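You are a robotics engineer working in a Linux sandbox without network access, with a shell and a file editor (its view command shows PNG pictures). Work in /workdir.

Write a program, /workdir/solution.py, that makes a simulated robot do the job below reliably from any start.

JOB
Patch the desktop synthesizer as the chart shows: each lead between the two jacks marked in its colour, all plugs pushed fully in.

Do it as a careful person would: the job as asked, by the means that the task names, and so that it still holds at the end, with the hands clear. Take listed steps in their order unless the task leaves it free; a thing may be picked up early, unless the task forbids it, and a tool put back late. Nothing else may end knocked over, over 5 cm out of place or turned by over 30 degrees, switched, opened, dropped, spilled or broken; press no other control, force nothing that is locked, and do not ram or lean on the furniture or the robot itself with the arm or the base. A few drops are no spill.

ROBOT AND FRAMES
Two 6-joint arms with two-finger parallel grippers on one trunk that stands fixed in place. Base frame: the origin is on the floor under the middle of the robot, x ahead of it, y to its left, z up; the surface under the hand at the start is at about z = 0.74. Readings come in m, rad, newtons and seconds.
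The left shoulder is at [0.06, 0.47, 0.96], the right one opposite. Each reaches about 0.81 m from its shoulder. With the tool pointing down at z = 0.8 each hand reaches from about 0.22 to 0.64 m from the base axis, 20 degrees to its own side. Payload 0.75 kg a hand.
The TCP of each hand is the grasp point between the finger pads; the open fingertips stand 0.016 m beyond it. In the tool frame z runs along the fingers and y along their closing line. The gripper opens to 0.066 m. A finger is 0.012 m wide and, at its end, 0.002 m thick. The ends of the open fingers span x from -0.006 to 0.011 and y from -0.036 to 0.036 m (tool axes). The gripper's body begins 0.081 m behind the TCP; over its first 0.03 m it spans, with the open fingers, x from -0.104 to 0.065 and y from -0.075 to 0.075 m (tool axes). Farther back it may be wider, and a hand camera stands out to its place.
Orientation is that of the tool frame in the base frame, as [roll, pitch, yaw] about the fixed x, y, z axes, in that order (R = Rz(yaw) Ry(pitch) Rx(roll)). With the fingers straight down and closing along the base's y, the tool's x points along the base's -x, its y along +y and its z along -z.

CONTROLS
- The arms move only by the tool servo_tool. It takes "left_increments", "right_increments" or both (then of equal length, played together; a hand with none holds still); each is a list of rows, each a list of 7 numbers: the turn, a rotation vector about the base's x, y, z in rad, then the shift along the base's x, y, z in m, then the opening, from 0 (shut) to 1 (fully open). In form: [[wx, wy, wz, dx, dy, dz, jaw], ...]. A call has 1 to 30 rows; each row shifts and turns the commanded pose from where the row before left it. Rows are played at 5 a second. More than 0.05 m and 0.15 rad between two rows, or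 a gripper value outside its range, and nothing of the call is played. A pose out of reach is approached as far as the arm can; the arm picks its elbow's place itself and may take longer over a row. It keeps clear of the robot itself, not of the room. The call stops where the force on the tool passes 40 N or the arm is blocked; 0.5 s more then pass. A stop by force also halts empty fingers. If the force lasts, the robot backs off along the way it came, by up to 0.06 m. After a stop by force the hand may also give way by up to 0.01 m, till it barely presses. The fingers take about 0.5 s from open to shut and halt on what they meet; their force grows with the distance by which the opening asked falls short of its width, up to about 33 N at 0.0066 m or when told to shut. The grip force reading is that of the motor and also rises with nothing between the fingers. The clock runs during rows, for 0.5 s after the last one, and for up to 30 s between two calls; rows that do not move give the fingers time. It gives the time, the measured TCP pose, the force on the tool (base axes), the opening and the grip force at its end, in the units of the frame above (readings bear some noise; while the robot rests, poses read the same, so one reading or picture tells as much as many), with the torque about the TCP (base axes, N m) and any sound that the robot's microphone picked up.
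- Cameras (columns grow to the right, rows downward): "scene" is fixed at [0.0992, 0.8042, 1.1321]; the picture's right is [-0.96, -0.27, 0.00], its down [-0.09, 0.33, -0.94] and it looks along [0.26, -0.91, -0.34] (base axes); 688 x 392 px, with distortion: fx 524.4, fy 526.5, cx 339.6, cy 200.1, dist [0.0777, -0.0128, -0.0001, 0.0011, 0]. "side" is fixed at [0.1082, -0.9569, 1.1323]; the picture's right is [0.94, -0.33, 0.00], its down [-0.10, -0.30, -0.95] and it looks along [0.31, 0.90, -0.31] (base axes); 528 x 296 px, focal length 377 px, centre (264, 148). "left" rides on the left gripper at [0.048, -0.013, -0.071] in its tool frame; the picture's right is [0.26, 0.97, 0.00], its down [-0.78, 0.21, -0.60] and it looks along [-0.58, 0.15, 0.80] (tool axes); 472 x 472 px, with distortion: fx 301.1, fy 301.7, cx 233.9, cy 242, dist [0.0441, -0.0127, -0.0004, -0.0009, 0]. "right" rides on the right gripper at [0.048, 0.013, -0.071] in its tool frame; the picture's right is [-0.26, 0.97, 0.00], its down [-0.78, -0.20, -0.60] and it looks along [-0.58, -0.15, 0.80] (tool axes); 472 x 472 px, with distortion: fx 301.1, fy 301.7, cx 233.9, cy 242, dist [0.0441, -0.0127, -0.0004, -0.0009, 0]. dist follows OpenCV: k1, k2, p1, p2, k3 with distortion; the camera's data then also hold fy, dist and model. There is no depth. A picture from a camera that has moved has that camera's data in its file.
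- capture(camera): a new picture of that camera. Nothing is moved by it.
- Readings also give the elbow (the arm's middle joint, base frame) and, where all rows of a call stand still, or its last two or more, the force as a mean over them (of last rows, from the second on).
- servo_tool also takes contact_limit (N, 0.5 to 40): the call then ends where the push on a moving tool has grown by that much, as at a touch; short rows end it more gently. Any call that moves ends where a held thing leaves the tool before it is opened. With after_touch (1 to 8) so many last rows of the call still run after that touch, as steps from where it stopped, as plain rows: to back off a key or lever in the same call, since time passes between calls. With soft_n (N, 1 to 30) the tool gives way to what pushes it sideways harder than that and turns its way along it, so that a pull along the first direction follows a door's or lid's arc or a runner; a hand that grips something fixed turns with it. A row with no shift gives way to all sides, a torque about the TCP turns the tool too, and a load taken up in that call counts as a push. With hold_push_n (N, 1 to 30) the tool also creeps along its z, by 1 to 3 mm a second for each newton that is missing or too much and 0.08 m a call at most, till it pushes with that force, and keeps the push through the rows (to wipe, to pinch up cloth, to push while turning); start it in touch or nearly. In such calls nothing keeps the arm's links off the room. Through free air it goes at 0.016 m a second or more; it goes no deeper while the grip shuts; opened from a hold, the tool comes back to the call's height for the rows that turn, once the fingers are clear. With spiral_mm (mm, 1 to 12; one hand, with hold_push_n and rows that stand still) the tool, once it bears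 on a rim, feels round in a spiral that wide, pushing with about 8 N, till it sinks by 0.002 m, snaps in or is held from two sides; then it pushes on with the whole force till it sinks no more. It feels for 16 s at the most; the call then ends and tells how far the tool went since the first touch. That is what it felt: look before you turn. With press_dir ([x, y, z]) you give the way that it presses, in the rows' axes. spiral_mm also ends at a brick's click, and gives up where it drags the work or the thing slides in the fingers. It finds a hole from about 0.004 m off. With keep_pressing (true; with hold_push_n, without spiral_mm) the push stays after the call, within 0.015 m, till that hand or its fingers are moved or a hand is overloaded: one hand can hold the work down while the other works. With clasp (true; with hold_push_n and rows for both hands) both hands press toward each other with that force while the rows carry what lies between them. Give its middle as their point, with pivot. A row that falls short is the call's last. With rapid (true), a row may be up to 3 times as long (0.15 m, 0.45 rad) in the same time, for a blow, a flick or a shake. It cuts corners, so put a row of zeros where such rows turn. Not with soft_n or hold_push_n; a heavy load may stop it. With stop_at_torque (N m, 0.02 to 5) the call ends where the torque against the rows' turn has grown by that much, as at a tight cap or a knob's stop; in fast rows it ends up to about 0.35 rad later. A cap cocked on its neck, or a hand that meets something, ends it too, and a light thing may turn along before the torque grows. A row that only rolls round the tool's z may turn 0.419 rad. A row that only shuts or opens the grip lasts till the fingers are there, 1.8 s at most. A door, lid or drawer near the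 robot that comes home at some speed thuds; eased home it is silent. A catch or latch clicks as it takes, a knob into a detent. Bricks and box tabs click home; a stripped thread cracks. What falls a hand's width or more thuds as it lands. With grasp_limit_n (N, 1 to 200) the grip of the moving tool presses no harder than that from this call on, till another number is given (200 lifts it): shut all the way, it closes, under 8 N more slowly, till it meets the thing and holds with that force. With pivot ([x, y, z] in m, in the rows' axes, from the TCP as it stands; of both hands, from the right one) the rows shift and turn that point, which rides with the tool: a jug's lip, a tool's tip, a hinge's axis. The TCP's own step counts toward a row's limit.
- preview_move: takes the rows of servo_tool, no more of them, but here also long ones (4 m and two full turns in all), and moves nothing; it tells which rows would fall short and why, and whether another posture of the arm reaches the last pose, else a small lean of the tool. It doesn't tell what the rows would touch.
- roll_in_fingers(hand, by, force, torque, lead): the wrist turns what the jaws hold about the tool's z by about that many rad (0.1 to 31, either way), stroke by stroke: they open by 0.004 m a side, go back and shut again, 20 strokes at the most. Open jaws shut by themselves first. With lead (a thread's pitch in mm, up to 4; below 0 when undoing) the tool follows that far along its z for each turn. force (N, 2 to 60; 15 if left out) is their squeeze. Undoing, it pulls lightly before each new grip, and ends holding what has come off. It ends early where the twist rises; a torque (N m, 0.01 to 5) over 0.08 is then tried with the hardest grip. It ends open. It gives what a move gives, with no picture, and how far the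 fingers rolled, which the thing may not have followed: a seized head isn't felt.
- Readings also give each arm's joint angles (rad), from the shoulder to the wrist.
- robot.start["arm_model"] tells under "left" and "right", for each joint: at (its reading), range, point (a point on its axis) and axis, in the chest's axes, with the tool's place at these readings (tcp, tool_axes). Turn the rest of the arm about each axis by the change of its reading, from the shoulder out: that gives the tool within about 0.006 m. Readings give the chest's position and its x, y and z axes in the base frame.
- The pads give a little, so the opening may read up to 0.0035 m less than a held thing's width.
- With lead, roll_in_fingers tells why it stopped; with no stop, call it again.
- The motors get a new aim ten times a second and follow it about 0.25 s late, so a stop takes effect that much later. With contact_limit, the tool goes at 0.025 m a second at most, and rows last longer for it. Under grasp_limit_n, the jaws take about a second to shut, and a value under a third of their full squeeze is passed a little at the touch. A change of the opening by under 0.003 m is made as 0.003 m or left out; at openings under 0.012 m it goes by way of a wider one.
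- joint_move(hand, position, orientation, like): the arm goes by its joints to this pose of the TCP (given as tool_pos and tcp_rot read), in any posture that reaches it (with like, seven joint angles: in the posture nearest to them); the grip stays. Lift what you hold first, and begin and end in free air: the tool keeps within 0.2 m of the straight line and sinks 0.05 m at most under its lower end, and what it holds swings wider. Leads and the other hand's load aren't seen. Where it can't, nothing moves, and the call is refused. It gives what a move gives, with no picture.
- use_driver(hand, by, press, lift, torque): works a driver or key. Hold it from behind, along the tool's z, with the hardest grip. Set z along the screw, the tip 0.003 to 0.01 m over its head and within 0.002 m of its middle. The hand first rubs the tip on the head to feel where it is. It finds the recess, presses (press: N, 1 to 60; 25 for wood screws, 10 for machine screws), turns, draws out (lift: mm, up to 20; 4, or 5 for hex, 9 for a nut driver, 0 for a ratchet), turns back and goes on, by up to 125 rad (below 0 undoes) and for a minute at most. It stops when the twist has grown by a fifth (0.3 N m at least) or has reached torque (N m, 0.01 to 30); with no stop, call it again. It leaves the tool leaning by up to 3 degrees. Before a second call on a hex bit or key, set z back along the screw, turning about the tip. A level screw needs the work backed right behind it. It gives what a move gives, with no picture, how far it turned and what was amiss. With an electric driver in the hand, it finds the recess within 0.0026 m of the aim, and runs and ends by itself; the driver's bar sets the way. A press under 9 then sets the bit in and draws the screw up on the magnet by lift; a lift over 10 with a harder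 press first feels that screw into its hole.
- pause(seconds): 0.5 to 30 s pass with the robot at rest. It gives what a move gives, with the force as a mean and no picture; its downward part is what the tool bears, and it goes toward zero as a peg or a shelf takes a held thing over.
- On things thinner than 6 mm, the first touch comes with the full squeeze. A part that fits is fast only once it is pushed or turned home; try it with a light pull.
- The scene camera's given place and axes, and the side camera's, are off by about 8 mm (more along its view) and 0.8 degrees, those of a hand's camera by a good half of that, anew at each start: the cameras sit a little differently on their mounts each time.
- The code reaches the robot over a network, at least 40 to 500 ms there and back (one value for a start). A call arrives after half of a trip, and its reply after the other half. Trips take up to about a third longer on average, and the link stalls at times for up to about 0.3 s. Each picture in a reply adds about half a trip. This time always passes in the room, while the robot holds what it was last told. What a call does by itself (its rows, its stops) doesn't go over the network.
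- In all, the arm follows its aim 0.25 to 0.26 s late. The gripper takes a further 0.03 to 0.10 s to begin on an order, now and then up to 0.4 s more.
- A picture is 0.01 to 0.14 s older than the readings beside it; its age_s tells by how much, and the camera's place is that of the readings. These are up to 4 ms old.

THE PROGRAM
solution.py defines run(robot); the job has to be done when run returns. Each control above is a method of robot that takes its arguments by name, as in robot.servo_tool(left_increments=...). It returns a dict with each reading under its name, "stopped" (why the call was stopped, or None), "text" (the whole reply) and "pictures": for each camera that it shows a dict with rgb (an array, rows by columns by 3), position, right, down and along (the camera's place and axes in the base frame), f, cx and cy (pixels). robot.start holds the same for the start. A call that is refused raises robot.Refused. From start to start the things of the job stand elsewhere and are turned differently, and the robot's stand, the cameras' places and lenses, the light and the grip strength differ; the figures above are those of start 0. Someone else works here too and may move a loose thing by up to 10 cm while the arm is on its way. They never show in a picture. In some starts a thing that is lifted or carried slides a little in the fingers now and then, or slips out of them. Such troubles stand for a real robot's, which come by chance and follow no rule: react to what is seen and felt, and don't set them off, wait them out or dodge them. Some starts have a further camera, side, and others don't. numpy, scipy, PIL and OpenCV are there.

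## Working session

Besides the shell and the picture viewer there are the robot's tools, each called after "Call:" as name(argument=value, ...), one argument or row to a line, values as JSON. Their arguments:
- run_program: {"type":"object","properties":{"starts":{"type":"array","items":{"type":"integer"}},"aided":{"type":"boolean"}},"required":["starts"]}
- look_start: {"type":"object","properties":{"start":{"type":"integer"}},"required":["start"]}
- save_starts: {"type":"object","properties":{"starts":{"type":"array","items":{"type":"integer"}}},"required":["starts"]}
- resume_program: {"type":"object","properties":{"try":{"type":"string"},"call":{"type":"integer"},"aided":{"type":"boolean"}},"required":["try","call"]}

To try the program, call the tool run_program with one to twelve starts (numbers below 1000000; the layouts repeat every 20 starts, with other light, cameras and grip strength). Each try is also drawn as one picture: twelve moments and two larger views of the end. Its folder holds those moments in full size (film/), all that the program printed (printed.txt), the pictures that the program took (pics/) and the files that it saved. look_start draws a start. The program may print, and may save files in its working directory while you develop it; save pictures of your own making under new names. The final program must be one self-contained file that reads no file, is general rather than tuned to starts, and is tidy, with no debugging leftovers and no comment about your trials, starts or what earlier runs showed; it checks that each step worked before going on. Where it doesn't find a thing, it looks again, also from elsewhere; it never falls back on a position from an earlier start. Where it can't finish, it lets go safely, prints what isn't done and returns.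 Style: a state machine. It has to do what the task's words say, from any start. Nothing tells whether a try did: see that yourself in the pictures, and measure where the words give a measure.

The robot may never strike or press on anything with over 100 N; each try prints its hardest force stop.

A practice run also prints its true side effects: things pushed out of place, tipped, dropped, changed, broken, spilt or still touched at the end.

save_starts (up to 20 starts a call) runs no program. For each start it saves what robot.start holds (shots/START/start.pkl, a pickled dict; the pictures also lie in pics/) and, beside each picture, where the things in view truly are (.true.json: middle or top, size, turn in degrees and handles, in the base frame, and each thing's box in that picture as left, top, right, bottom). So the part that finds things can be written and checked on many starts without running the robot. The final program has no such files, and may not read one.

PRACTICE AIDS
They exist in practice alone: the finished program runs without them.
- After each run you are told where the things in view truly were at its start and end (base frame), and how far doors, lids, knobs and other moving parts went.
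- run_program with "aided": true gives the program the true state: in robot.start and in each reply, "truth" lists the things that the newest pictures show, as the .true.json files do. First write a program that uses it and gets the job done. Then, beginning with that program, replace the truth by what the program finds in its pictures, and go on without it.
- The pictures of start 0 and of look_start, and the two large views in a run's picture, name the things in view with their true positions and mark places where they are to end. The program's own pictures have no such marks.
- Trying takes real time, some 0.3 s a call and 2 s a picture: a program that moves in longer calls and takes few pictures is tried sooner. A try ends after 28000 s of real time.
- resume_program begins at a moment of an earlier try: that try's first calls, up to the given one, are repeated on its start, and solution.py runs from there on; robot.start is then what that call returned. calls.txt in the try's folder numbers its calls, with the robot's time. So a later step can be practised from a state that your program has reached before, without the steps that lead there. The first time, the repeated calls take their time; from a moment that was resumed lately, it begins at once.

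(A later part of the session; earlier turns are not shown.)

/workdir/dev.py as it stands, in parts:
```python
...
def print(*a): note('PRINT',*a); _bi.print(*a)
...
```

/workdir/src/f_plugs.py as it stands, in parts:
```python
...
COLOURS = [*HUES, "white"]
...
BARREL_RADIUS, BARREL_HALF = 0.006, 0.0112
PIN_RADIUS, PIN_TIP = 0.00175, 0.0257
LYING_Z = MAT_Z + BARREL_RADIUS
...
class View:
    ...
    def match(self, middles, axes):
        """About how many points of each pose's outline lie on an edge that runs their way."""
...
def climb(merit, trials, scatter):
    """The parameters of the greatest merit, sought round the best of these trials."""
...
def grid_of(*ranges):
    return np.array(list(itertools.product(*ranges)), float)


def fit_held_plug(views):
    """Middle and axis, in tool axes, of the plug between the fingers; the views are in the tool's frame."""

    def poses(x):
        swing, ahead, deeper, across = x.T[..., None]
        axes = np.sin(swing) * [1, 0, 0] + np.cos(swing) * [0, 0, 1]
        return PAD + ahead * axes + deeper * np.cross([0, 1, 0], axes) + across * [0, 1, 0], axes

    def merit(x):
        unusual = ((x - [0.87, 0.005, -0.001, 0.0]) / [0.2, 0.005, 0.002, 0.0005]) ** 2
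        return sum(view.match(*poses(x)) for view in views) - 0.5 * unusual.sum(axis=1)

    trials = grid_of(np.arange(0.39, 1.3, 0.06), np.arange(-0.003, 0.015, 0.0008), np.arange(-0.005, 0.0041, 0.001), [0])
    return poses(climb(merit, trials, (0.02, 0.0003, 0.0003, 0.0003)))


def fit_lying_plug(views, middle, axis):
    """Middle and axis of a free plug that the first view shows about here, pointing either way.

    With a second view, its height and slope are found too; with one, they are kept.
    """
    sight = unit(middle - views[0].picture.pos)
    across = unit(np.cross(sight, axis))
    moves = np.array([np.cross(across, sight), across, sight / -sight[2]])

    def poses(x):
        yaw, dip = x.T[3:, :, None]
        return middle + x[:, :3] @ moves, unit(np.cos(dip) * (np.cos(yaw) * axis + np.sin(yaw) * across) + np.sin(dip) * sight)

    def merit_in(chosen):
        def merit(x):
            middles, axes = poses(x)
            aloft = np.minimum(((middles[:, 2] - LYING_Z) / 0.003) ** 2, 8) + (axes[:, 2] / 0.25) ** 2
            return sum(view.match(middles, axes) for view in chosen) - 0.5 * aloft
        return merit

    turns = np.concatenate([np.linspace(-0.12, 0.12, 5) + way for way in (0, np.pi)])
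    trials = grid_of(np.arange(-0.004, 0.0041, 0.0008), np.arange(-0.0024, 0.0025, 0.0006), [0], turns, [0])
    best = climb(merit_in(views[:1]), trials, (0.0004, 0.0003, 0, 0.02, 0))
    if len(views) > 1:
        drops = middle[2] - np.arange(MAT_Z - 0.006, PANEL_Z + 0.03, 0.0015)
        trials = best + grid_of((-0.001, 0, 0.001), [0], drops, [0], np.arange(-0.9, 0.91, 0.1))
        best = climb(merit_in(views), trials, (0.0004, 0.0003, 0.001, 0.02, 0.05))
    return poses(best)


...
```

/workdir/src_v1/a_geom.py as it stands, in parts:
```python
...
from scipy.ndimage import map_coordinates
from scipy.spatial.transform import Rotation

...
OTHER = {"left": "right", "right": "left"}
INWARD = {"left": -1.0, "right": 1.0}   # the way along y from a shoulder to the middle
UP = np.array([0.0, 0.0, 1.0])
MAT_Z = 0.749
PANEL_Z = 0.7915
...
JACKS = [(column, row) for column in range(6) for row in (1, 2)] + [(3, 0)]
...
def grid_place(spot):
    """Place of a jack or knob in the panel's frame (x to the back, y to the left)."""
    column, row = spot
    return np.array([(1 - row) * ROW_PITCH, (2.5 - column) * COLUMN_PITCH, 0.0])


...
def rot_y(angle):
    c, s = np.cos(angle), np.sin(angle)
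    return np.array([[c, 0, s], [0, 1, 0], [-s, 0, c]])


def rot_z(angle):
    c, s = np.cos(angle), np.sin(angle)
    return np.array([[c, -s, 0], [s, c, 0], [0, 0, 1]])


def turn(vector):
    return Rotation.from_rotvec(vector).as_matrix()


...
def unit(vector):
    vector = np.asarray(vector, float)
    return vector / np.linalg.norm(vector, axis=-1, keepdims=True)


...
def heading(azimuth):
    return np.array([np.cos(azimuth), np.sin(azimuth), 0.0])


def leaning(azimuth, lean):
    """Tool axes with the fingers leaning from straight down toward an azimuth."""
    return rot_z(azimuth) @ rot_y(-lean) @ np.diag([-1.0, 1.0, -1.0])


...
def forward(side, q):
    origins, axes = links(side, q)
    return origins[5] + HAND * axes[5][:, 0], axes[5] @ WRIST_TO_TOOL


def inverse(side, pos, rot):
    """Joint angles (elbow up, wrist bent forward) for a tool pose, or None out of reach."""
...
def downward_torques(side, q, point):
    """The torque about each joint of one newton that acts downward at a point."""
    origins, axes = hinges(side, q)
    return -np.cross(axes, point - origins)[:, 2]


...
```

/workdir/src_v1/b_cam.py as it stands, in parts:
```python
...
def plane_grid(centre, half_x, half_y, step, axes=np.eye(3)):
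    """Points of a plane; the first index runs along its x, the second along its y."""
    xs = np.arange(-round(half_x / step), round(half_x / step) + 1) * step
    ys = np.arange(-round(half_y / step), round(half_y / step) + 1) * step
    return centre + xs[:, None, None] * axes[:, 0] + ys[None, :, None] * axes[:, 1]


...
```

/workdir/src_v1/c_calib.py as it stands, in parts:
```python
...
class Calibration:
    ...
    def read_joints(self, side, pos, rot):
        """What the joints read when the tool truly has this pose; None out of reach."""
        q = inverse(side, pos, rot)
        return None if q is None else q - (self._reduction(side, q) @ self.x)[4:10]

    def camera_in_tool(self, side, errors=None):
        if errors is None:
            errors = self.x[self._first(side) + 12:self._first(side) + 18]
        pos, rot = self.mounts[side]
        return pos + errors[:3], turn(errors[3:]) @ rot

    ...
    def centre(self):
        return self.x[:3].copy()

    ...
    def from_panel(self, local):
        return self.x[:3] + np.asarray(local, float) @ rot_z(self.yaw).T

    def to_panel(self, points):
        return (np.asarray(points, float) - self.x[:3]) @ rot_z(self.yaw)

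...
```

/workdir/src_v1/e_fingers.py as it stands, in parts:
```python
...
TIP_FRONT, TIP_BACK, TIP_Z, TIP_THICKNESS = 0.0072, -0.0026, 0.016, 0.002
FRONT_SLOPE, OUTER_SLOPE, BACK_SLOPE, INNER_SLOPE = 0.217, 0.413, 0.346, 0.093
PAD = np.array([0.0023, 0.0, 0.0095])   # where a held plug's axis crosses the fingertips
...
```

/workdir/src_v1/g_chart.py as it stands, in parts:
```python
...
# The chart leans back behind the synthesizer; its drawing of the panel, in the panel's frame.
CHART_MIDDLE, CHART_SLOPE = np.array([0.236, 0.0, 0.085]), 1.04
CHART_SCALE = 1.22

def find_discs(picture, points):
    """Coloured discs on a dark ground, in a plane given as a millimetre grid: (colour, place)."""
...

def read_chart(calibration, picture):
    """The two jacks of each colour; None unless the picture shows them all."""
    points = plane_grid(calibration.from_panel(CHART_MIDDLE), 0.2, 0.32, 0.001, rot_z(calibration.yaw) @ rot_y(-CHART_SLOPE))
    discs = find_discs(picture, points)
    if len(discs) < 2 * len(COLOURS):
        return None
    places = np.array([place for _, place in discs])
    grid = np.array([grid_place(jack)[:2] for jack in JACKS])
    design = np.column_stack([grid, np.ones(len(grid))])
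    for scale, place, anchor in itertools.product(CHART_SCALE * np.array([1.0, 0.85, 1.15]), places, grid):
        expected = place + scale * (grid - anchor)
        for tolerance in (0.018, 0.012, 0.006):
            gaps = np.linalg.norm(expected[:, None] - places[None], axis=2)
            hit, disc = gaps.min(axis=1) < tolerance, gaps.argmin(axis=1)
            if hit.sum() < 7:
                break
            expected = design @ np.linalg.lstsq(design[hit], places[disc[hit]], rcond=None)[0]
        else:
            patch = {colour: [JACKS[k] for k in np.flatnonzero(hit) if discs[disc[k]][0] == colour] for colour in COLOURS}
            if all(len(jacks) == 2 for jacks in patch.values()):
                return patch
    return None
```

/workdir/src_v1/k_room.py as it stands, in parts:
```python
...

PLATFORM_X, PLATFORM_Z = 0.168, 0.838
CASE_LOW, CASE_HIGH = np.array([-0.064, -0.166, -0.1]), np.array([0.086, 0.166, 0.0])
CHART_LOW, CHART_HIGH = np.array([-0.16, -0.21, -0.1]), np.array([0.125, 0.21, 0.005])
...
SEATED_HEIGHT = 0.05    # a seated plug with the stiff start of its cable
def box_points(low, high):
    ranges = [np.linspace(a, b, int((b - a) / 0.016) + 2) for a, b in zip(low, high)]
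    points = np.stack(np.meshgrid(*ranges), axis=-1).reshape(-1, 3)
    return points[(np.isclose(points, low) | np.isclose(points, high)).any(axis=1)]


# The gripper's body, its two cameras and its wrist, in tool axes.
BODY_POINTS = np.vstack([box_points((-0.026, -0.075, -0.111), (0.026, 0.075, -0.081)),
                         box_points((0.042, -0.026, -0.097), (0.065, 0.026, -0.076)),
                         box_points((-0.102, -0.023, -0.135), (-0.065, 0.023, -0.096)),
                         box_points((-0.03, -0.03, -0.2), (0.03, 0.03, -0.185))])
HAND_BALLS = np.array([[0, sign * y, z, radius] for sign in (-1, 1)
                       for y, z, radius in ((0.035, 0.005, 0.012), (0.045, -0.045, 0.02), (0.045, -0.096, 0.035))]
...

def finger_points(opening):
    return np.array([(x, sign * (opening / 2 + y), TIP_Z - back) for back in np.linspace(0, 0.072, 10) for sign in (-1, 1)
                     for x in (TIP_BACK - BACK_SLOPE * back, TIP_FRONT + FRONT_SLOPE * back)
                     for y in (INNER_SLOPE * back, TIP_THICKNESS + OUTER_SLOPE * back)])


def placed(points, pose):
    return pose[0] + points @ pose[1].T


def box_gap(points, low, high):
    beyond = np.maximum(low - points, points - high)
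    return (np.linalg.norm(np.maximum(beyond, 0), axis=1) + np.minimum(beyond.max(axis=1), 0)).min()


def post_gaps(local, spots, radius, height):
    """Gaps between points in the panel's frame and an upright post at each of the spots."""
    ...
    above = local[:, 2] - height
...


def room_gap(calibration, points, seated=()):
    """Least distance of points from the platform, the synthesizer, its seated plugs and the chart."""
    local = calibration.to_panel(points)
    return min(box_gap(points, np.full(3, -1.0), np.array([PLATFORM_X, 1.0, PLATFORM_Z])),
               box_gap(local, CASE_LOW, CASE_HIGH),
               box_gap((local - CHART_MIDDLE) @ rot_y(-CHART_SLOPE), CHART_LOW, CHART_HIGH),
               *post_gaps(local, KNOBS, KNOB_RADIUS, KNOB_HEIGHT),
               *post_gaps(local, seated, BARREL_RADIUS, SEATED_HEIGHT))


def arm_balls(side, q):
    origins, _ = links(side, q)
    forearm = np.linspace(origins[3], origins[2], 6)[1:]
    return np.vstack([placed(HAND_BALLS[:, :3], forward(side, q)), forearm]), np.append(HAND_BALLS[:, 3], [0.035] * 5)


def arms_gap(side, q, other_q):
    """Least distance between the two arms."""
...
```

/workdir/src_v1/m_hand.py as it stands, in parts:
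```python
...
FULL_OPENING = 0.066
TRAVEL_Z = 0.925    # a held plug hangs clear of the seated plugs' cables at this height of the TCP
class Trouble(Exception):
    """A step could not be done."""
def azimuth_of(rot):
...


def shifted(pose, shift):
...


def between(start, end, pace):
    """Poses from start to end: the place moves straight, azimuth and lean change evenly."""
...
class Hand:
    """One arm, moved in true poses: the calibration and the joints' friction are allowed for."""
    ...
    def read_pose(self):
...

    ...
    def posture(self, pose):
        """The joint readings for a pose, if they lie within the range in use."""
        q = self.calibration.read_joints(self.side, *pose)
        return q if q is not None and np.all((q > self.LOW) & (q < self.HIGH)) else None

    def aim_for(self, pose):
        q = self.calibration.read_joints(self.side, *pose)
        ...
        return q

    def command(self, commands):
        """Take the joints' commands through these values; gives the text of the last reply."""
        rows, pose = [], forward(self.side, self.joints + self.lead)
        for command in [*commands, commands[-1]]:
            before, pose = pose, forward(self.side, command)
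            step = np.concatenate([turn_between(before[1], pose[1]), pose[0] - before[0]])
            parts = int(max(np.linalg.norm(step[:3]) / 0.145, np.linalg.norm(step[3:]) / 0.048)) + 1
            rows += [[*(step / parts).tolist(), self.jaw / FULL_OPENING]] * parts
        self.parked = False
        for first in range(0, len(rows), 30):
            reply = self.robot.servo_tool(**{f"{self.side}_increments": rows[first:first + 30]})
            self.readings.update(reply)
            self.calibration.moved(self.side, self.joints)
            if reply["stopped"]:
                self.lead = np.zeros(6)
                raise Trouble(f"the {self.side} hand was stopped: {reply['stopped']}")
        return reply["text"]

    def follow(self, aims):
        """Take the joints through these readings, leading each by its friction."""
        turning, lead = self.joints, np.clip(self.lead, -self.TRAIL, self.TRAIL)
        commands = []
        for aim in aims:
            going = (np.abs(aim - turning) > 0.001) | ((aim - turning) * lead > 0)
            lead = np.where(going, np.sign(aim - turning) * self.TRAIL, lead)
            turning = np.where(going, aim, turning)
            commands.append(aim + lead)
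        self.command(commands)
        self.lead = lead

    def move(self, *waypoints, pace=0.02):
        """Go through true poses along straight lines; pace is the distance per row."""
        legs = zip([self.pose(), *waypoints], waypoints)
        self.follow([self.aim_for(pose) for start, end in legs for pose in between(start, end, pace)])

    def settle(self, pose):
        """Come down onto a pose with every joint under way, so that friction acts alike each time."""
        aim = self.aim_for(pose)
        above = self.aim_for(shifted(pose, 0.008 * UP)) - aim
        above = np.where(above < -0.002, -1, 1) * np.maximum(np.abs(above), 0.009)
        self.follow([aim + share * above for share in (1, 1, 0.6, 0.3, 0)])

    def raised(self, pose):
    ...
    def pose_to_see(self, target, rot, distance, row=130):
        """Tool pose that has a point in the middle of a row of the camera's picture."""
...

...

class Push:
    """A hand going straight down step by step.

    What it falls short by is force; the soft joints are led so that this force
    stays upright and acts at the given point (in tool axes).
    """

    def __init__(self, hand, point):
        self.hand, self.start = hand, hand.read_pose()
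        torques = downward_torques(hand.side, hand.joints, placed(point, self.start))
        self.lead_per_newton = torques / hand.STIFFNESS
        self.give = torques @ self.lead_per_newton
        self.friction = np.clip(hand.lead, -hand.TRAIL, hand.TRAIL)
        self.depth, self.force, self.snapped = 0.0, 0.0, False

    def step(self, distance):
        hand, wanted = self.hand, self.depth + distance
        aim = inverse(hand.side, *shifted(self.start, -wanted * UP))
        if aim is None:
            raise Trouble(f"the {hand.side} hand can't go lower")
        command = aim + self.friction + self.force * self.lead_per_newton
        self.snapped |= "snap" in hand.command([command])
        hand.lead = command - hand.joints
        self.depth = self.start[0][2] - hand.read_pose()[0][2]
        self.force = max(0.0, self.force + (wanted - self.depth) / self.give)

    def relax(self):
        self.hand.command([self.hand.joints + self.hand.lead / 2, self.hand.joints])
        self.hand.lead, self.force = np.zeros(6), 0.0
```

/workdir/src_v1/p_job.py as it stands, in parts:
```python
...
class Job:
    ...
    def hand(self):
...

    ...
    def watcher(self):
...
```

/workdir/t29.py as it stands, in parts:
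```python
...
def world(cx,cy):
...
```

```bash
cd /workdir; python3 - <<'E'
import re
def sub(f,a,b,n=1):
    s=open(f).read(); assert s.count(a)>=1,(f,a); open(f,'w').write(s.replace(a,b) if n==0 else s.replace(a,b,n))
# chart
sub('src/g_chart.py',"np.array([0.236, 0.0, 0.085]), 1.04\nCHART_SCALE = 1.22","np.array([0.255, 0.0, 0.089]), 1.04\nCHART_SCALE = 1.23")
s=open('src/g_chart.py').read()
s=s[:s.index('def read_chart')]+'''def read_chart(calibration, picture):
    """The colour of each jack whose mark a picture shows; empty unless the marks fit the jacks in one way only."""
    points = plane_grid(calibration.from_panel(CHART_MIDDLE), 0.2, 0.32, 0.001, rot_z(calibration.yaw) @ rot_y(-CHART_SLOPE))
    discs = find_discs(picture, points)
    places = np.array([place for _, place in discs])
    grid = np.array([grid_place(jack)[:2] for jack in JACKS])
    design = np.column_stack([grid, np.ones(len(grid))])
    readings = set()
    for scale, place, anchor in itertools.product(CHART_SCALE * np.array([1.0, 0.85, 1.15]), places, grid):
        expected = place + scale * (grid - anchor)
        for tolerance in (0.018, 0.012, 0.006):
            gaps = np.linalg.norm(expected[:, None] - places[None], axis=2)
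            hit, disc = gaps.min(axis=1) < tolerance, gaps.argmin(axis=1)
            if hit.sum() < 7:
                break
            expected = design @ np.linalg.lstsq(design[hit], places[disc[hit]], rcond=None)[0]
        else:
            readings.add(tuple((JACKS[k], discs[disc[k]][0]) for k in np.flatnonzero(hit)))
    best, rival = (sorted(readings, key=len, reverse=True) + [(), ()])[:2]
    return dict(best) if len(best) >= 10 and len(best) > len(rival) else {}
'''
open('src/g_chart.py','w').write(s)
# held fit
s=open('src/f_plugs.py').read()
a=s.index('def fit_held_plug'); b=s.index('def fit_lying_plug')
s=s[:a]+'''def fit_held_plug(views, grip):
    """Middle and axis, in tool axes, of the plug that was taken with a grip; the views are in the tool's frame."""
    meant = np.array([grip.swing, grip.at, 0.0, 0.0])

    def poses(x):
        swing, at, deeper, across = x.T[..., None]
        axes = np.sin(swing) * [1, 0, 0] + np.cos(swing) * [0, 0, 1]
        return PAD - at * axes + deeper * np.cross([0, 1, 0], axes) + across * [0, 1, 0], axes

    def merit(x):
        unusual = ((x - meant) / [0.2, 0.005, 0.003, 0.0005]) ** 2
        return sum(view.match(*poses(x)) for view in views) - 0.5 * unusual.sum(axis=1)

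    trials = meant + grid_of(np.arange(-0.48, 0.49, 0.06), np.arange(-0.0088, 0.0089, 0.0008), np.arange(-0.006, 0.0061, 0.001), [0])
    return poses(climb(merit, trials, (0.02, 0.0003, 0.0003, 0.0003)))


'''+s[b:]
open('src/f_plugs.py','w').write(s)
# room
sub('src/k_room.py',"PLATFORM_X, PLATFORM_Z = 0.168, 0.838\n","PLATFORM_LOW, PLATFORM_HIGH = np.array([-1.0, -1.0, 0.0]), np.array([0.168, 1.0, 0.838])\n")
sub('src/k_room.py','''# The gripper's body, its two cameras and its wrist, in tool axes.
BODY_POINTS = np.vstack([box_points((-0.026, -0.075, -0.111), (0.026, 0.075, -0.081)),
                         box_points((0.042, -0.026, -0.097), (0.065, 0.026, -0.076)),
                         box_points((-0.102, -0.023, -0.135), (-0.065, 0.023, -0.096)),
                         box_points((-0.03, -0.03, -0.2), (0.03, 0.03, -0.185))])
''','''# The gripper's body with its wrist, and its two cameras, in tool axes.
PALM_POINTS = np.vstack([box_points((-0.026, -0.075, -0.111), (0.026, 0.075, -0.081)),
                         box_points((-0.03, -0.03, -0.2), (0.03, 0.03, -0.185))])
CAMERA_POINTS = np.vstack([box_points((0.042, -0.026, -0.097), (0.065, 0.026, -0.076)),
                           box_points((-0.102, -0.023, -0.135), (-0.065, 0.023, -0.096))])
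BODY_POINTS = np.vstack([PALM_POINTS, CAMERA_POINTS])
''')
sub('src/k_room.py','''def finger_points(opening):
    return np.array([(x, sign * (opening / 2 + y), TIP_Z - back) for back in np.linspace(0, 0.072, 10) for sign in (-1, 1)
                     for x in (TIP_BACK - BACK_SLOPE * back, TIP_FRONT + FRONT_SLOPE * back)
                     for y in (INNER_SLOPE * back, TIP_THICKNESS + OUTER_SLOPE * back)])
''','''SHUT_FINGERS = np.array([(x, sign * y, TIP_Z - back) for back in np.linspace(0, 0.072, 13) for sign in (-1, 1)
                         for x in (TIP_BACK - BACK_SLOPE * back, TIP_FRONT + FRONT_SLOPE * back)
                         for y in (0.0001 + INNER_SLOPE * back, TIP_THICKNESS + OUTER_SLOPE * back)])


def finger_points(opening):
    return SHUT_FINGERS + np.sign(SHUT_FINGERS) * [0, opening / 2, 0]
''')
sub('src/k_room.py',"box_gap(points, np.full(3, -1.0), np.array([PLATFORM_X, 1.0, PLATFORM_Z]))","box_gap(points, PLATFORM_LOW, PLATFORM_HIGH)")
sub('src/k_room.py','''def arm_balls''','''def near_platform(pose):
    """Whether the robot itself would hold back from a pose, as it reads it."""
    return any(box_gap(placed(points, pose), PLATFORM_LOW, PLATFORM_HIGH) < margin
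               for points, margin in ((PALM_POINTS, 0.015), (CAMERA_POINTS, 0.006), (finger_points(0.03), 0.018)))


def floor_under(calibration, point):
    """The height of what a thing at this place would lie on."""
    local = calibration.to_panel(point)[:2]
    return PANEL_Z if np.all((local > CASE_LOW[:2]) & (local < CASE_HIGH[:2])) else MAT_Z


def arm_balls''')
# hand
f='src/m_hand.py'
sub(f,'''        """The joint readings for a pose, if they lie within the range in use."""
        q = self.calibration.read_joints(self.side, *pose)
        return q if q is not None and np.all((q > self.LOW) & (q < self.HIGH)) else None
''','''        """The joint readings for a pose, if they lie within the range in use."""
        q = self.calibration.read_joints(self.side, *pose)
        usable = q is not None and np.all((q > self.LOW) & (q < self.HIGH)) and not near_platform(forward(self.side, q))
        return q if usable else None
''')
sub(f,'''            if reply["stopped"]:
                self.lead = np.zeros(6)
                raise Trouble(f"the {self.side} hand was stopped: {reply['stopped']}")
        return reply["text"]

    def follow(self, aims):
        """Take the joints through these readings, leading each by its friction."""
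''','''            if reply["stopped"] or "out of reach" in reply["text"]:
                self.lead = np.zeros(6)
                raise Trouble(f"the {self.side} hand was held back: {reply['stopped'] or 'out of reach'}")
        self.lead = commands[-1] - self.joints
        return reply["text"]

    def follow(self, aims, learn=1.0):
        """Take the joints through these readings, leading each by its friction.

        A share of what they end up missing by is learnt: the next move makes up for it.
        """
''')
sub(f,'''        self.command(commands)
        self.lead = lead
''','''        self.command(commands)
        self.lead = self.lead - learn * (aims[-1] - self.joints)
''')
sub(f,'''    def move(self, *waypoints, pace=0.02):
        """Go through true poses along straight lines; pace is the distance per row."""
        legs = zip([self.pose(), *waypoints], waypoints)
        self.follow([self.aim_for(pose) for start, end in legs for pose in between(start, end, pace)])

    def settle(self, pose):
        """Come down onto a pose with every joint under way, so that friction acts alike each time."""
        aim = self.aim_for(pose)
        above = self.aim_for(shifted(pose, 0.008 * UP)) - aim
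        above = np.where(above < -0.002, -1, 1) * np.maximum(np.abs(above), 0.009)
        self.follow([aim + share * above for share in (1, 1, 0.6, 0.3, 0)])
''','''    def move(self, pose, pace=0.02):
        """Go to a true pose along a straight line; pace is the distance per row."""
        self.follow([self.aim_for(on_way) for on_way in between(self.pose(), pose, pace)])

    def back_off(self, distance, pace=0.008):
        """Draw the hand back along its fingers."""
        pose = self.pose()
        self.move(shifted(pose, -distance * pose[1][:, 2]), pace)

    def run_in(self, pose, back=UP):
        """Joint readings that lead onto a pose with every joint under way, so that friction acts alike each time."""
        aim = self.aim_for(pose)
        before = self.aim_for(shifted(pose, 0.008 * back)) - aim
        before = np.where(before < -0.002, -1, 1) * np.maximum(np.abs(before), 0.009)
        return [aim + share * before for share in (1, 1, 0.6, 0.3, 0)]

    def settle(self, pose, tolerance, back=UP):
        """Run in onto a pose, again if need be; gives how far the TCP is off."""
        for learn in (1.0, 0.7, 0.5):
            self.follow(self.run_in(pose, back), learn)
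            off = self.pose()[0] - pose[0]
            if np.linalg.norm(off) < tolerance:
                break
        return off
''')
s=open(f).read()
s=s[:s.index('class Push')]+'''class Push:
    """A hand that comes down through a pose and goes straight on, step by step.

    What it falls short by is force; the soft joints are led so that this force
    stays upright and acts at the given point (in tool axes).
    """

    def __init__(self, hand, pose, point):
        self.hand, aim = hand, hand.aim_for(pose)
        self.start = forward(hand.side, aim)
        torques = downward_torques(hand.side, aim, placed(point, self.start))
        self.lead_per_newton = torques / hand.STIFFNESS
        self.give = torques @ self.lead_per_newton
        self.depth, self.force, self.snapped = 0.0, 0.0, False
        hand.follow(hand.run_in(pose) + [self.aim_at(0.0015), self.aim_at(0.003)], learn=0.0)
        self.friction = hand.joints + hand.lead - self.aim_at(0.003)
        self.take_stock(0.003)

    def aim_at(self, depth):
        aim = inverse(self.hand.side, *shifted(self.start, -depth * UP))
        if aim is None:
            raise Trouble(f"the {self.hand.side} hand can't go lower")
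        return aim

    def take_stock(self, wanted):
        self.depth = self.start[0][2] - self.hand.read_pose()[0][2]
        self.force = max(0.0, self.force + (wanted - self.depth) / self.give)

    def step(self, distance):
        wanted = self.depth + distance
        self.snapped |= "snap" in self.hand.command([self.aim_at(wanted) + self.friction + self.force * self.lead_per_newton])
        self.take_stock(wanted)

    def relax(self):
        joints = self.hand.joints
        self.hand.command([joints + self.hand.lead / 2, joints])
        self.force = 0.0
'''
open(f,'w').write(s)
E
cat > src/n_plan.py <<'E'


# --------------------------------------------------------------------------
# Choosing grips, ways in and the order of work
# --------------------------------------------------------------------------

Plug = namedtuple("Plug", "colour middle axis")
# at: where along the plug the fingers close; swing: the angle from the fingers to its axis, toward the camera.
Grip = namedtuple("Grip", "side at swing twist")
WayIn = namedtuple("WayIn", "side azimuth cost blockers")

ON_BARREL, ON_PIN = -0.005, 0.021
PICK_OPENING, RELEASE_OPENING = 0.03, 0.022
# With this swing a plug can be taken from the mat, the hand leaning over its cable, and be put in upright.
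SWING = 0.86
PASSING_COST = 2.5


def strain(q):
    """Grows as a posture nears the ends of the joints' range."""
    return (np.exp((Hand.LOW - q) / 0.15) + np.exp((q - Hand.HIGH) / 0.15)).sum()


def held_with(grip, colour=None):
    """The plug in tool axes, as a grip is meant to hold it."""
    axis = np.array([np.sin(grip.swing), 0.0, np.cos(grip.swing)])
    return Plug(colour, PAD - grip.at * axis, axis)


def pose_on(plug, grip, roll=0.0, level=None):
    """Tool pose of a grip on a plug; the closing line is rolled about the plug from a given one, or from level."""
    axis = rot_z(grip.twist) @ plug.axis
    closing = turn(roll * axis) @ (np.sign(grip.swing) * unit(np.cross(axis, UP)) if level is None else level)
    rot = np.column_stack([np.cross(closing, axis), closing, axis]) @ rot_y(-grip.swing)
    return plug.middle + grip.at * plug.axis - rot @ PAD, rot


def pick_pose(calibration, plug, grip):
    """Tool pose of a grip on a lying plug, with the fingertips just clear of what it lies on."""
    pose = pose_on(plug, grip)
    lowest = placed(finger_points(PICK_OPENING), pose)[:, 2].min()
    return shifted(pose, max(0.0, floor_under(calibration, plug.middle) + 0.001 - lowest) * UP)


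def pick_cost(hand, plug, grip, seated):
    """How awkward it is to take or lay a plug with this grip; infinite if it can't be done."""
    pose = pick_pose(hand.calibration, plug, grip)
    q = hand.posture(pose)
    if q is None or hand.posture(shifted(pose, 0.03 * UP)) is None:
        return np.inf
    body = placed(BODY_POINTS, pose)
    body = min(room_gap(hand.calibration, body, seated), body[:, 2].min() - MAT_Z)
    fingers = room_gap(hand.calibration, placed(finger_points(PICK_OPENING), shifted(pose, 0.008 * UP)), seated)
    if body < 0.006 or fingers < 0.002:
        return np.inf
    return strain(q) + np.exp((0.006 - body) / 0.006) + np.exp((0.002 - fingers) / 0.005) + 20 * grip.twist ** 2


def is_ready(grip, side):
    """Whether a plug held with this grip can be put in by the hand of this side."""
    return grip[:3] == (side, ON_BARREL, SWING)


def is_passed(grip, side):
    """Whether it gets there from hand to hand: that hand always takes the barrel, the other one the pin."""
    return not is_ready(grip, side) and (grip.side == side) == (grip.at == ON_BARREL)


def grip_choices(hands, plug, side, seated):
    """The grips by which a lying plug can come to be put in by the hand of this side, each with its cost."""
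    other = OTHER[side]
    choices = [(0.0, Grip(side, ON_BARREL, SWING, twist)) for twist in (0.0, 0.12, -0.12, 0.24, -0.24)]
    for sign in (1, -1):
        choices += [(PASSING_COST + abs(swing - 1.85), Grip(other, ON_PIN, sign * swing, 0.0)) for swing in (1.57, 1.85, 2.15)]
        for swing in (0.95, 1.25, 1.57, 1.9):
            choices += [(2 * PASSING_COST + abs(swing - 1.25), Grip(side, ON_BARREL, sign * swing, 0.0)),
                        (4 * PASSING_COST + abs(swing - 1.25), Grip(other, ON_BARREL, sign * swing, 0.0))]
    choices = [(cost + pick_cost(hands[grip.side], plug, grip, seated), grip) for cost, grip in choices]
    return [(cost, grip) for cost, grip in choices if cost < np.inf]


def upright_pose(held, tip, azimuth):
    """Tool pose that has a held plug upright, with its pin's tip at a place."""
    rot = leaning(azimuth, np.arctan2(held.axis[0], held.axis[2]))
    return tip - rot @ (held.middle + PIN_TIP * held.axis), rot


def ways_in(hand, jack, held):
    """Every way for a hand to bring a plug into a jack, with the jacks whose plugs would be in the way."""
    ways, calibration = [], hand.calibration
    for azimuth in INWARD[hand.side] * np.arange(-0.6, 2.0, 0.1):
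        home = upright_pose(held, calibration.jack(jack) - (PIN_TIP - BARREL_HALF) * UP, azimuth)
        postures = [hand.posture(pose) for pose in (home, shifted(home, 0.04 * UP))]
        if any(q is None for q in postures):
            continue
        body, fingers = placed(BODY_POINTS, home), placed(finger_points(RELEASE_OPENING), home)
        gap = room_gap(calibration, body)
        if gap < 0.005 or room_gap(calibration, fingers) < 0.002:
            continue
        between_fingers = placed(SHUT_FINGERS * [1, 0, 1], home)
        gaps = post_gaps(calibration.to_panel(np.vstack([body, fingers, between_fingers])), JACKS, BARREL_RADIUS, SEATED_HEIGHT)
        blockers = {other: 3 * np.exp((0.003 - gap) / 0.003) for other, gap in zip(JACKS, gaps) if other != jack}
        bend = min(q[4] for q in postures)
        cost = 2 * strain(postures[0]) + ((bend - 0.6) / 0.4) ** 2 + np.exp((0.005 - gap) / 0.006) + 0.6 * abs(azimuth)
        ways.append(WayIn(hand.side, azimuth, cost, blockers))
    return ways


def next_jack(calibration, ways, patch, seated, lying):
    """The jack to fill next, so that the whole rest of the job goes most easily.

    ways holds the ways into each jack that is still to be filled. A lead that is begun is best
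    finished at once, and leads that lie nearer the synthesizer are best taken before those beyond.
    """
    jacks = list(ways)
    stages = np.arange(2 ** len(jacks))
    filled = {jack: np.full(len(stages), jack in seated) for jack in patch}
    filled.update({jack: (stages >> k) % 2 == 1 for k, jack in enumerate(jacks)})
    ends_in = {colour: sum(1 * filled[jack] for jack in patch if patch[jack] == colour) for colour in COLOURS}
    across = {colour: np.mean([calibration.to_panel(plug.middle)[1] for plug in plugs]) for colour, plugs in lying.items() if plugs}
    costs = []
    for jack in jacks:
        colour = patch[jack]
        cost = np.min([way.cost + sum(way.blockers[other] * filled[other] for other in patch if other != jack)
                       for way in ways[jack]], axis=0)
        for other in set(COLOURS) - {colour}:
            cost += 1.0 * (ends_in[other] == 1)
            if colour in across and other in across and 0 < across[other] / across[colour] < 1:
                cost += 0.3 * (ends_in[other] == 0)
        if colour in across:
            cost += 1.0 * (ends_in[colour] == 0) * abs(across[colour] - grid_place(jack)[1])
        costs.append(cost)
    rest = np.zeros(len(stages))
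    for stage in stages[-2::-1]:
        totals = [np.inf if stage >> k & 1 else cost[stage] + rest[stage | 1 << k] for k, cost in enumerate(costs)]
        rest[stage] = min(totals)
    return jacks[int(np.argmin(totals))]


# --------------------------------------------------------------------------
# Choosing where the hands meet, watch and lay down
# --------------------------------------------------------------------------

Meeting = namedtuple("Meeting", "pose grip roll")   # the giver's pose, and how the taker grips
STAND_OFF = 0.035


def taking_pose(held, giver_pose, grip, roll):
    """Tool pose of a grip on a plug that the other hand holds."""
    plug = Plug(held.colour, placed(held.middle, giver_pose), giver_pose[1] @ held.axis)
    return pose_on(plug, grip, roll, giver_pose[1][:, 1])


def takings(held, giver_grip):
    """The grips with which the other hand can take a held plug without touching the giver: (cost, grip, roll)."""
    side = OTHER[giver_grip.side]
    grips = ([Grip(side, ON_BARREL, SWING, 0.0)] if giver_grip.at == ON_PIN
             else [Grip(side, ON_PIN, swing, 0.0) for swing in (1.85, -1.85, 2.15, -2.15)])
    giver_fingers = finger_points(RELEASE_OPENING)
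    found = []
    for grip, roll in itertools.product(grips, np.arange(-np.pi, np.pi, np.pi / 12)):
        pose = taking_pose(held, (np.zeros(3), np.eye(3)), grip, roll)
        body, fingers = placed(BODY_POINTS, pose), placed(finger_points(RELEASE_OPENING), pose)
        tips = cdist(fingers, giver_fingers).min()
        bodies = min(cdist(body, np.vstack([BODY_POINTS, giver_fingers])).min(), cdist(fingers, BODY_POINTS).min())
        if abs(np.sin(roll)) > 0.6 and tips > 0.005 and bodies > 0.03:
            found.append((np.cos(roll) ** 2 + 2 * np.exp((0.005 - tips) / 0.003) + np.exp((0.03 - bodies) / 0.015), grip, roll))
    return found


def meetings(giver, taker, held, giver_grip, anchor, seated):
    """Where a plug can be passed from hand to hand, the best first; anchor is the place of the lead's other end."""
    calibration, inward, options = giver.calibration, INWARD[giver.side], takings(held, giver_grip)
    front = max(calibration.centre[0] - 0.11, 0.29)
    found = []
    for y, azimuth, lean, spin in itertools.product((-0.06, 0.0, 0.06), np.arange(0.3, 2.2, 0.45), np.arange(0.2, 1.3, 0.25),
                                                    np.arange(-np.pi, np.pi, np.pi / 8)):
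        rot = leaning(inward * azimuth, lean) @ rot_z(spin)
        middle = np.array([front, y, TRAVEL_Z + 0.01])
        pose = middle - rot @ held.middle, rot
        q = giver.posture(pose)
        if q is None or placed(BODY_POINTS, pose)[:, 2].min() < TRAVEL_Z - 0.03:
            continue
        axis, span = rot @ held.axis, np.linalg.norm(anchor - middle)
        first = strain(q) + 0.15 * np.abs(q - giver.joints)[3:].sum() + axis @ unit(anchor - middle + 0.3 * UP) + np.exp((span - 0.33) / 0.04)
        for cost, grip, roll in options:
            taking = taking_pose(held, pose, grip, roll)
            postures = [taker.posture(shifted(taking, -back * taking[1][:, 2])) for back in (0.0, 3 * STAND_OFF)]
            if all(posture is not None for posture in postures) and placed(BODY_POINTS, taking)[:, 2].min() > TRAVEL_Z - 0.03:
                effort = sum(map(strain, postures)) / 2 + 0.15 * np.abs(postures[0] - taker.joints)[3:].sum()
                found.append((first + cost + effort, Meeting(pose, grip, roll)))
    return sorted(found, key=lambda entry: entry[0])


def laying_place(hand, grip, colour, anchor, seated, avoid):
    """Where to lay a held plug on the mat: in the open, within its cable's reach, and away from the places to avoid."""
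    calibration = hand.calibration
    spots = [(-0.115, y) for y in np.arange(-0.3, 0.31, 0.03)] + [(x, y) for x in (-0.06, 0.0) for y in (-0.28, -0.23, 0.23, 0.28)]
    best = (np.inf, None)
    for spot, yaw in itertools.product(spots, np.arange(-np.pi, np.pi, np.pi / 8)):
        laid = Plug(colour, calibration.from_panel([*spot, LYING_Z - PANEL_Z]), heading(yaw))
        span = np.linalg.norm(anchor - laid.middle)
        crowding = sum(4 * np.exp(-(np.linalg.norm(place - laid.middle) / 0.06) ** 2) for place in avoid)
        cost = crowding + np.exp((span - 0.3) / 0.015) + unit(anchor - laid.middle) @ laid.axis - 4 * min(abs(spot[1]), 0.23)
        if cost < best[0]:
            best = min(best, (cost + pick_cost(hand, laid, grip, seated), laid), key=lambda entry: entry[0])
    if best[1] is None:
        raise Trouble(f"there is no place to lay the {colour} plug")
    return best[1]


def orbit_pose(hand, plug, seated):
    """A pose from which a hand that looks at a plug sees it from another side; None if there is none."""
    calibration, (pos, rot) = hand.calibration, hand.pose()
    views = []
    for angle in (0.45, -0.45, 0.3, -0.3):
        change = turn(angle * unit(plug.axis * [1, 1, 0]))
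        pose = plug.middle + change @ (pos - plug.middle), change @ rot
        q = hand.posture(pose)
        if q is not None and room_gap(calibration, placed(np.vstack([BODY_POINTS, finger_points(FULL_OPENING)]), pose), seated) > 0.01:
            sight = np.linspace(plug.middle, placed(calibration.camera_in_tool(hand.side)[0], pose), 40)
            views.append((strain(q) - 3 * abs(angle) + 3 * (room_gap(calibration, sight, seated) < 0.005), angle, pose))
    return min(views)[2] if views else None


def sight_gap(calibration, eye, target, seated):
    """How near a line of sight passes to the seated plugs."""
    return min(post_gaps(calibration.to_panel(np.linspace(target, eye, 40)), seated, BARREL_RADIUS, 0.04), default=1.0)


def watch_poses(watcher, holder_pose, holder_q, jack, seated):
    """Poses from which one hand sees from the side how the other meets a jack, the best first."""
    calibration, ring = watcher.calibration, watcher.calibration.jack(jack)
    facing, inward = azimuth_of(holder_pose[1]), INWARD[watcher.side]
    views = []
    for angle, lean, distance in itertools.product(np.arange(1.2, 2.55, 0.1), (0.45, 0.6, 0.75, 0.9), (0.18, 0.21, 0.24, 0.28, 0.33)):
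        pose = watcher.pose_to_see(ring + 0.015 * UP, leaning(facing + inward * angle, lean), distance)
        q = watcher.posture(pose)
        if q is None:
            continue
        apart = arms_gap(watcher.side, q, holder_q)
        if apart < 0.04 or room_gap(calibration, placed(np.vstack([BODY_POINTS, finger_points(FULL_OPENING)]), pose)) < 0.045:
            continue
        eye = placed(calibration.camera_in_tool(watcher.side)[0], pose)
        hidden = np.clip(1 - sight_gap(calibration, eye, ring, seated) / 0.014, 0, 1)
        views.append((strain(q) + 4 * hidden + ((angle - 1.95) / 0.35) ** 2 + ((lean - 0.75) / 0.3) ** 2 + distance / 0.08, angle, pose))
    views.sort(key=lambda view: view[0])
    unlike = []
    for _, angle, pose in views:
        if all(abs(angle - other) > 0.15 for other, _ in unlike):
            unlike.append((angle, pose))
    return [pose for _, pose in unlike]
E
sed -i 's/^from scipy.spatial.transform import Rotation/from scipy.spatial.distance import cdist\nfrom scipy.spatial.transform import Rotation/' src/a_geom.py
cat > t48.py <<'E'
from t29 import *
cal,hands,patch,lying=world(.455,-.075)
def at(h,pose):
    q=h.aim_for(pose); p,R=forward(h.side,q); h.readings=dict(h.readings); h.readings.update({h.side+'_tool_pos':p,h.side+'_tcp_rot':Rotation.from_matrix(R).as_euler('xyz'),h.side+'_joint angles':np.insert(q,2,0)})
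plug=lying['white'][0]
for side in ('right','left'):
  for c,g in sorted(grip_choices(hands,plug,side,{})):
    if not is_passed(g,side): continue
    G,T=hands[g.side],hands[OTHER[g.side]]; at(G,pick_pose(cal,plug,g)); at(T,(np.array([0.3,-0.38*INWARD[T.side],1.0]),leaning(0.3*INWARD[T.side],0.1)))
    t=time.time(); held=held_with(g); O=takings(held,g); M=meetings(G,T,held,g,lying['white'][1].middle,{})
    print(side,round(c,1),g,len(O),len(M),round(time.time()-t,1))
    for c,m in M[:1]:
        tp=taking_pose(held,m.pose,m.grip,m.roll)
        print('    ',round(c,2),'y',placed(held.middle,m.pose)[1].round(2),'axis',(m.pose[1]@held.axis).round(2),'sw',m.grip.swing,'roll',round(np.degrees(m.roll)),G.posture(m.pose).round(1),T.posture(tp).round(1))
E
python3 t48.py
```

```text
right 2.6 Grip(side='left', at=0.021, swing=1.85, twist=0.0) 10 414 5.7
     0.45 y 0.0 axis [-0.82 -0.13 -0.56] sw 0.86 roll -90 [ 1.3  0.4  1.7 -1.2  0.8  2.2] [ 0.7  0.7  1.2  1.   1.3 -0.5]
right 2.7 Grip(side='left', at=0.021, swing=-1.85, twist=0.0) 12 620 6.3
     0.43 y 0.0 axis [-0.82 -0.13 -0.56] sw 0.86 roll 90 [ 1.3  0.4  1.7 -1.2  0.8 -0.9] [ 0.7  0.7  1.2  1.   1.3 -0.5]
right 2.8 Grip(side='left', at=0.021, swing=1.57, twist=0.0) 8 407 4.4
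     0.86 y 0.0 axis [-0.63 -0.21 -0.75] sw 0.86 roll -105 [ 1.3  0.5  1.7 -1.2  0.8  2.2] [ 0.7  0.7  1.2  0.9  1.4 -0.9]
right 2.8 Grip(side='left', at=0.021, swing=-1.57, twist=0.0) 10 581 5.2
     0.58 y 0.06 axis [-0.63 -0.21 -0.75] sw 0.86 roll 90 [ 1.3  0.3  1.9 -1.3  0.8 -0.8] [ 0.8  0.8  0.9  0.8  1.3 -0.4]
right 2.9 Grip(side='left', at=0.021, swing=2.15, twist=0.0) 14 744 7.7
     0.48 y 0.0 axis [-0.95 -0.04 -0.31] sw 0.86 roll -90 [ 1.3  0.4  1.7 -1.2  0.8  2.2] [ 0.7  0.7  1.2  1.1  1.4 -0.4]
left 5.2 Grip(side='left', at=-0.005, swing=1.25, twist=0.0) 40 1893 20.0
     0.41 y 0.0 axis [-0.43 -0.84  0.32] sw 2.15 roll -90 [0.8 0.4 1.6 0.7 0.8 1.5] [ 0.6  0.6  1.5  1.2  1.3 -0.3]
left 5.2 Grip(side='left', at=-0.005, swing=-1.25, twist=0.0) 38 2256 18.8
     0.4 y 0.0 axis [ 0.72 -0.65 -0.24] sw -2.15 roll 90 [0.8 0.6 1.3 0.7 1.2 0. ] [0.7 0.4 1.8 1.6 0.8 0.1]
left 5.4 Grip(side='left', at=-0.005, swing=1.57, twist=0.0) 30 1517 15.1
     0.85 y 0.0 axis [-0.44 -0.67  0.59] sw 2.15 roll -105 [0.8 0.4 1.6 0.7 0.8 1.5] [0.7 0.6 1.5 1.3 1.3 0.1]
left 5.4 Grip(side='left', at=-0.005, swing=-1.57, twist=0.0) 28 1712 14.5
     1.07 y 0.0 axis [-0.29 -0.96 -0.  ] sw 2.15 roll 75 [ 1.3  0.4  1.7 -1.2  0.8  0.2] [ 0.7  0.6  1.5  1.1  1.2 -0.8]
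left 5.7 Grip(side='left', at=-0.005, swing=1.9, twist=0.0) 16 907 8.1
     2.58 y -0.06 axis [-0.51 -0.53  0.68] sw 2.15 roll -135 [1.  0.5 1.5 0.2 0.5 2. ] [0.6 0.4 1.9 1.5 1.2 0. ]
left 5.8 Grip(side='left', at=-0.005, swing=-1.9, twist=0.0) 0 0 0.7
```

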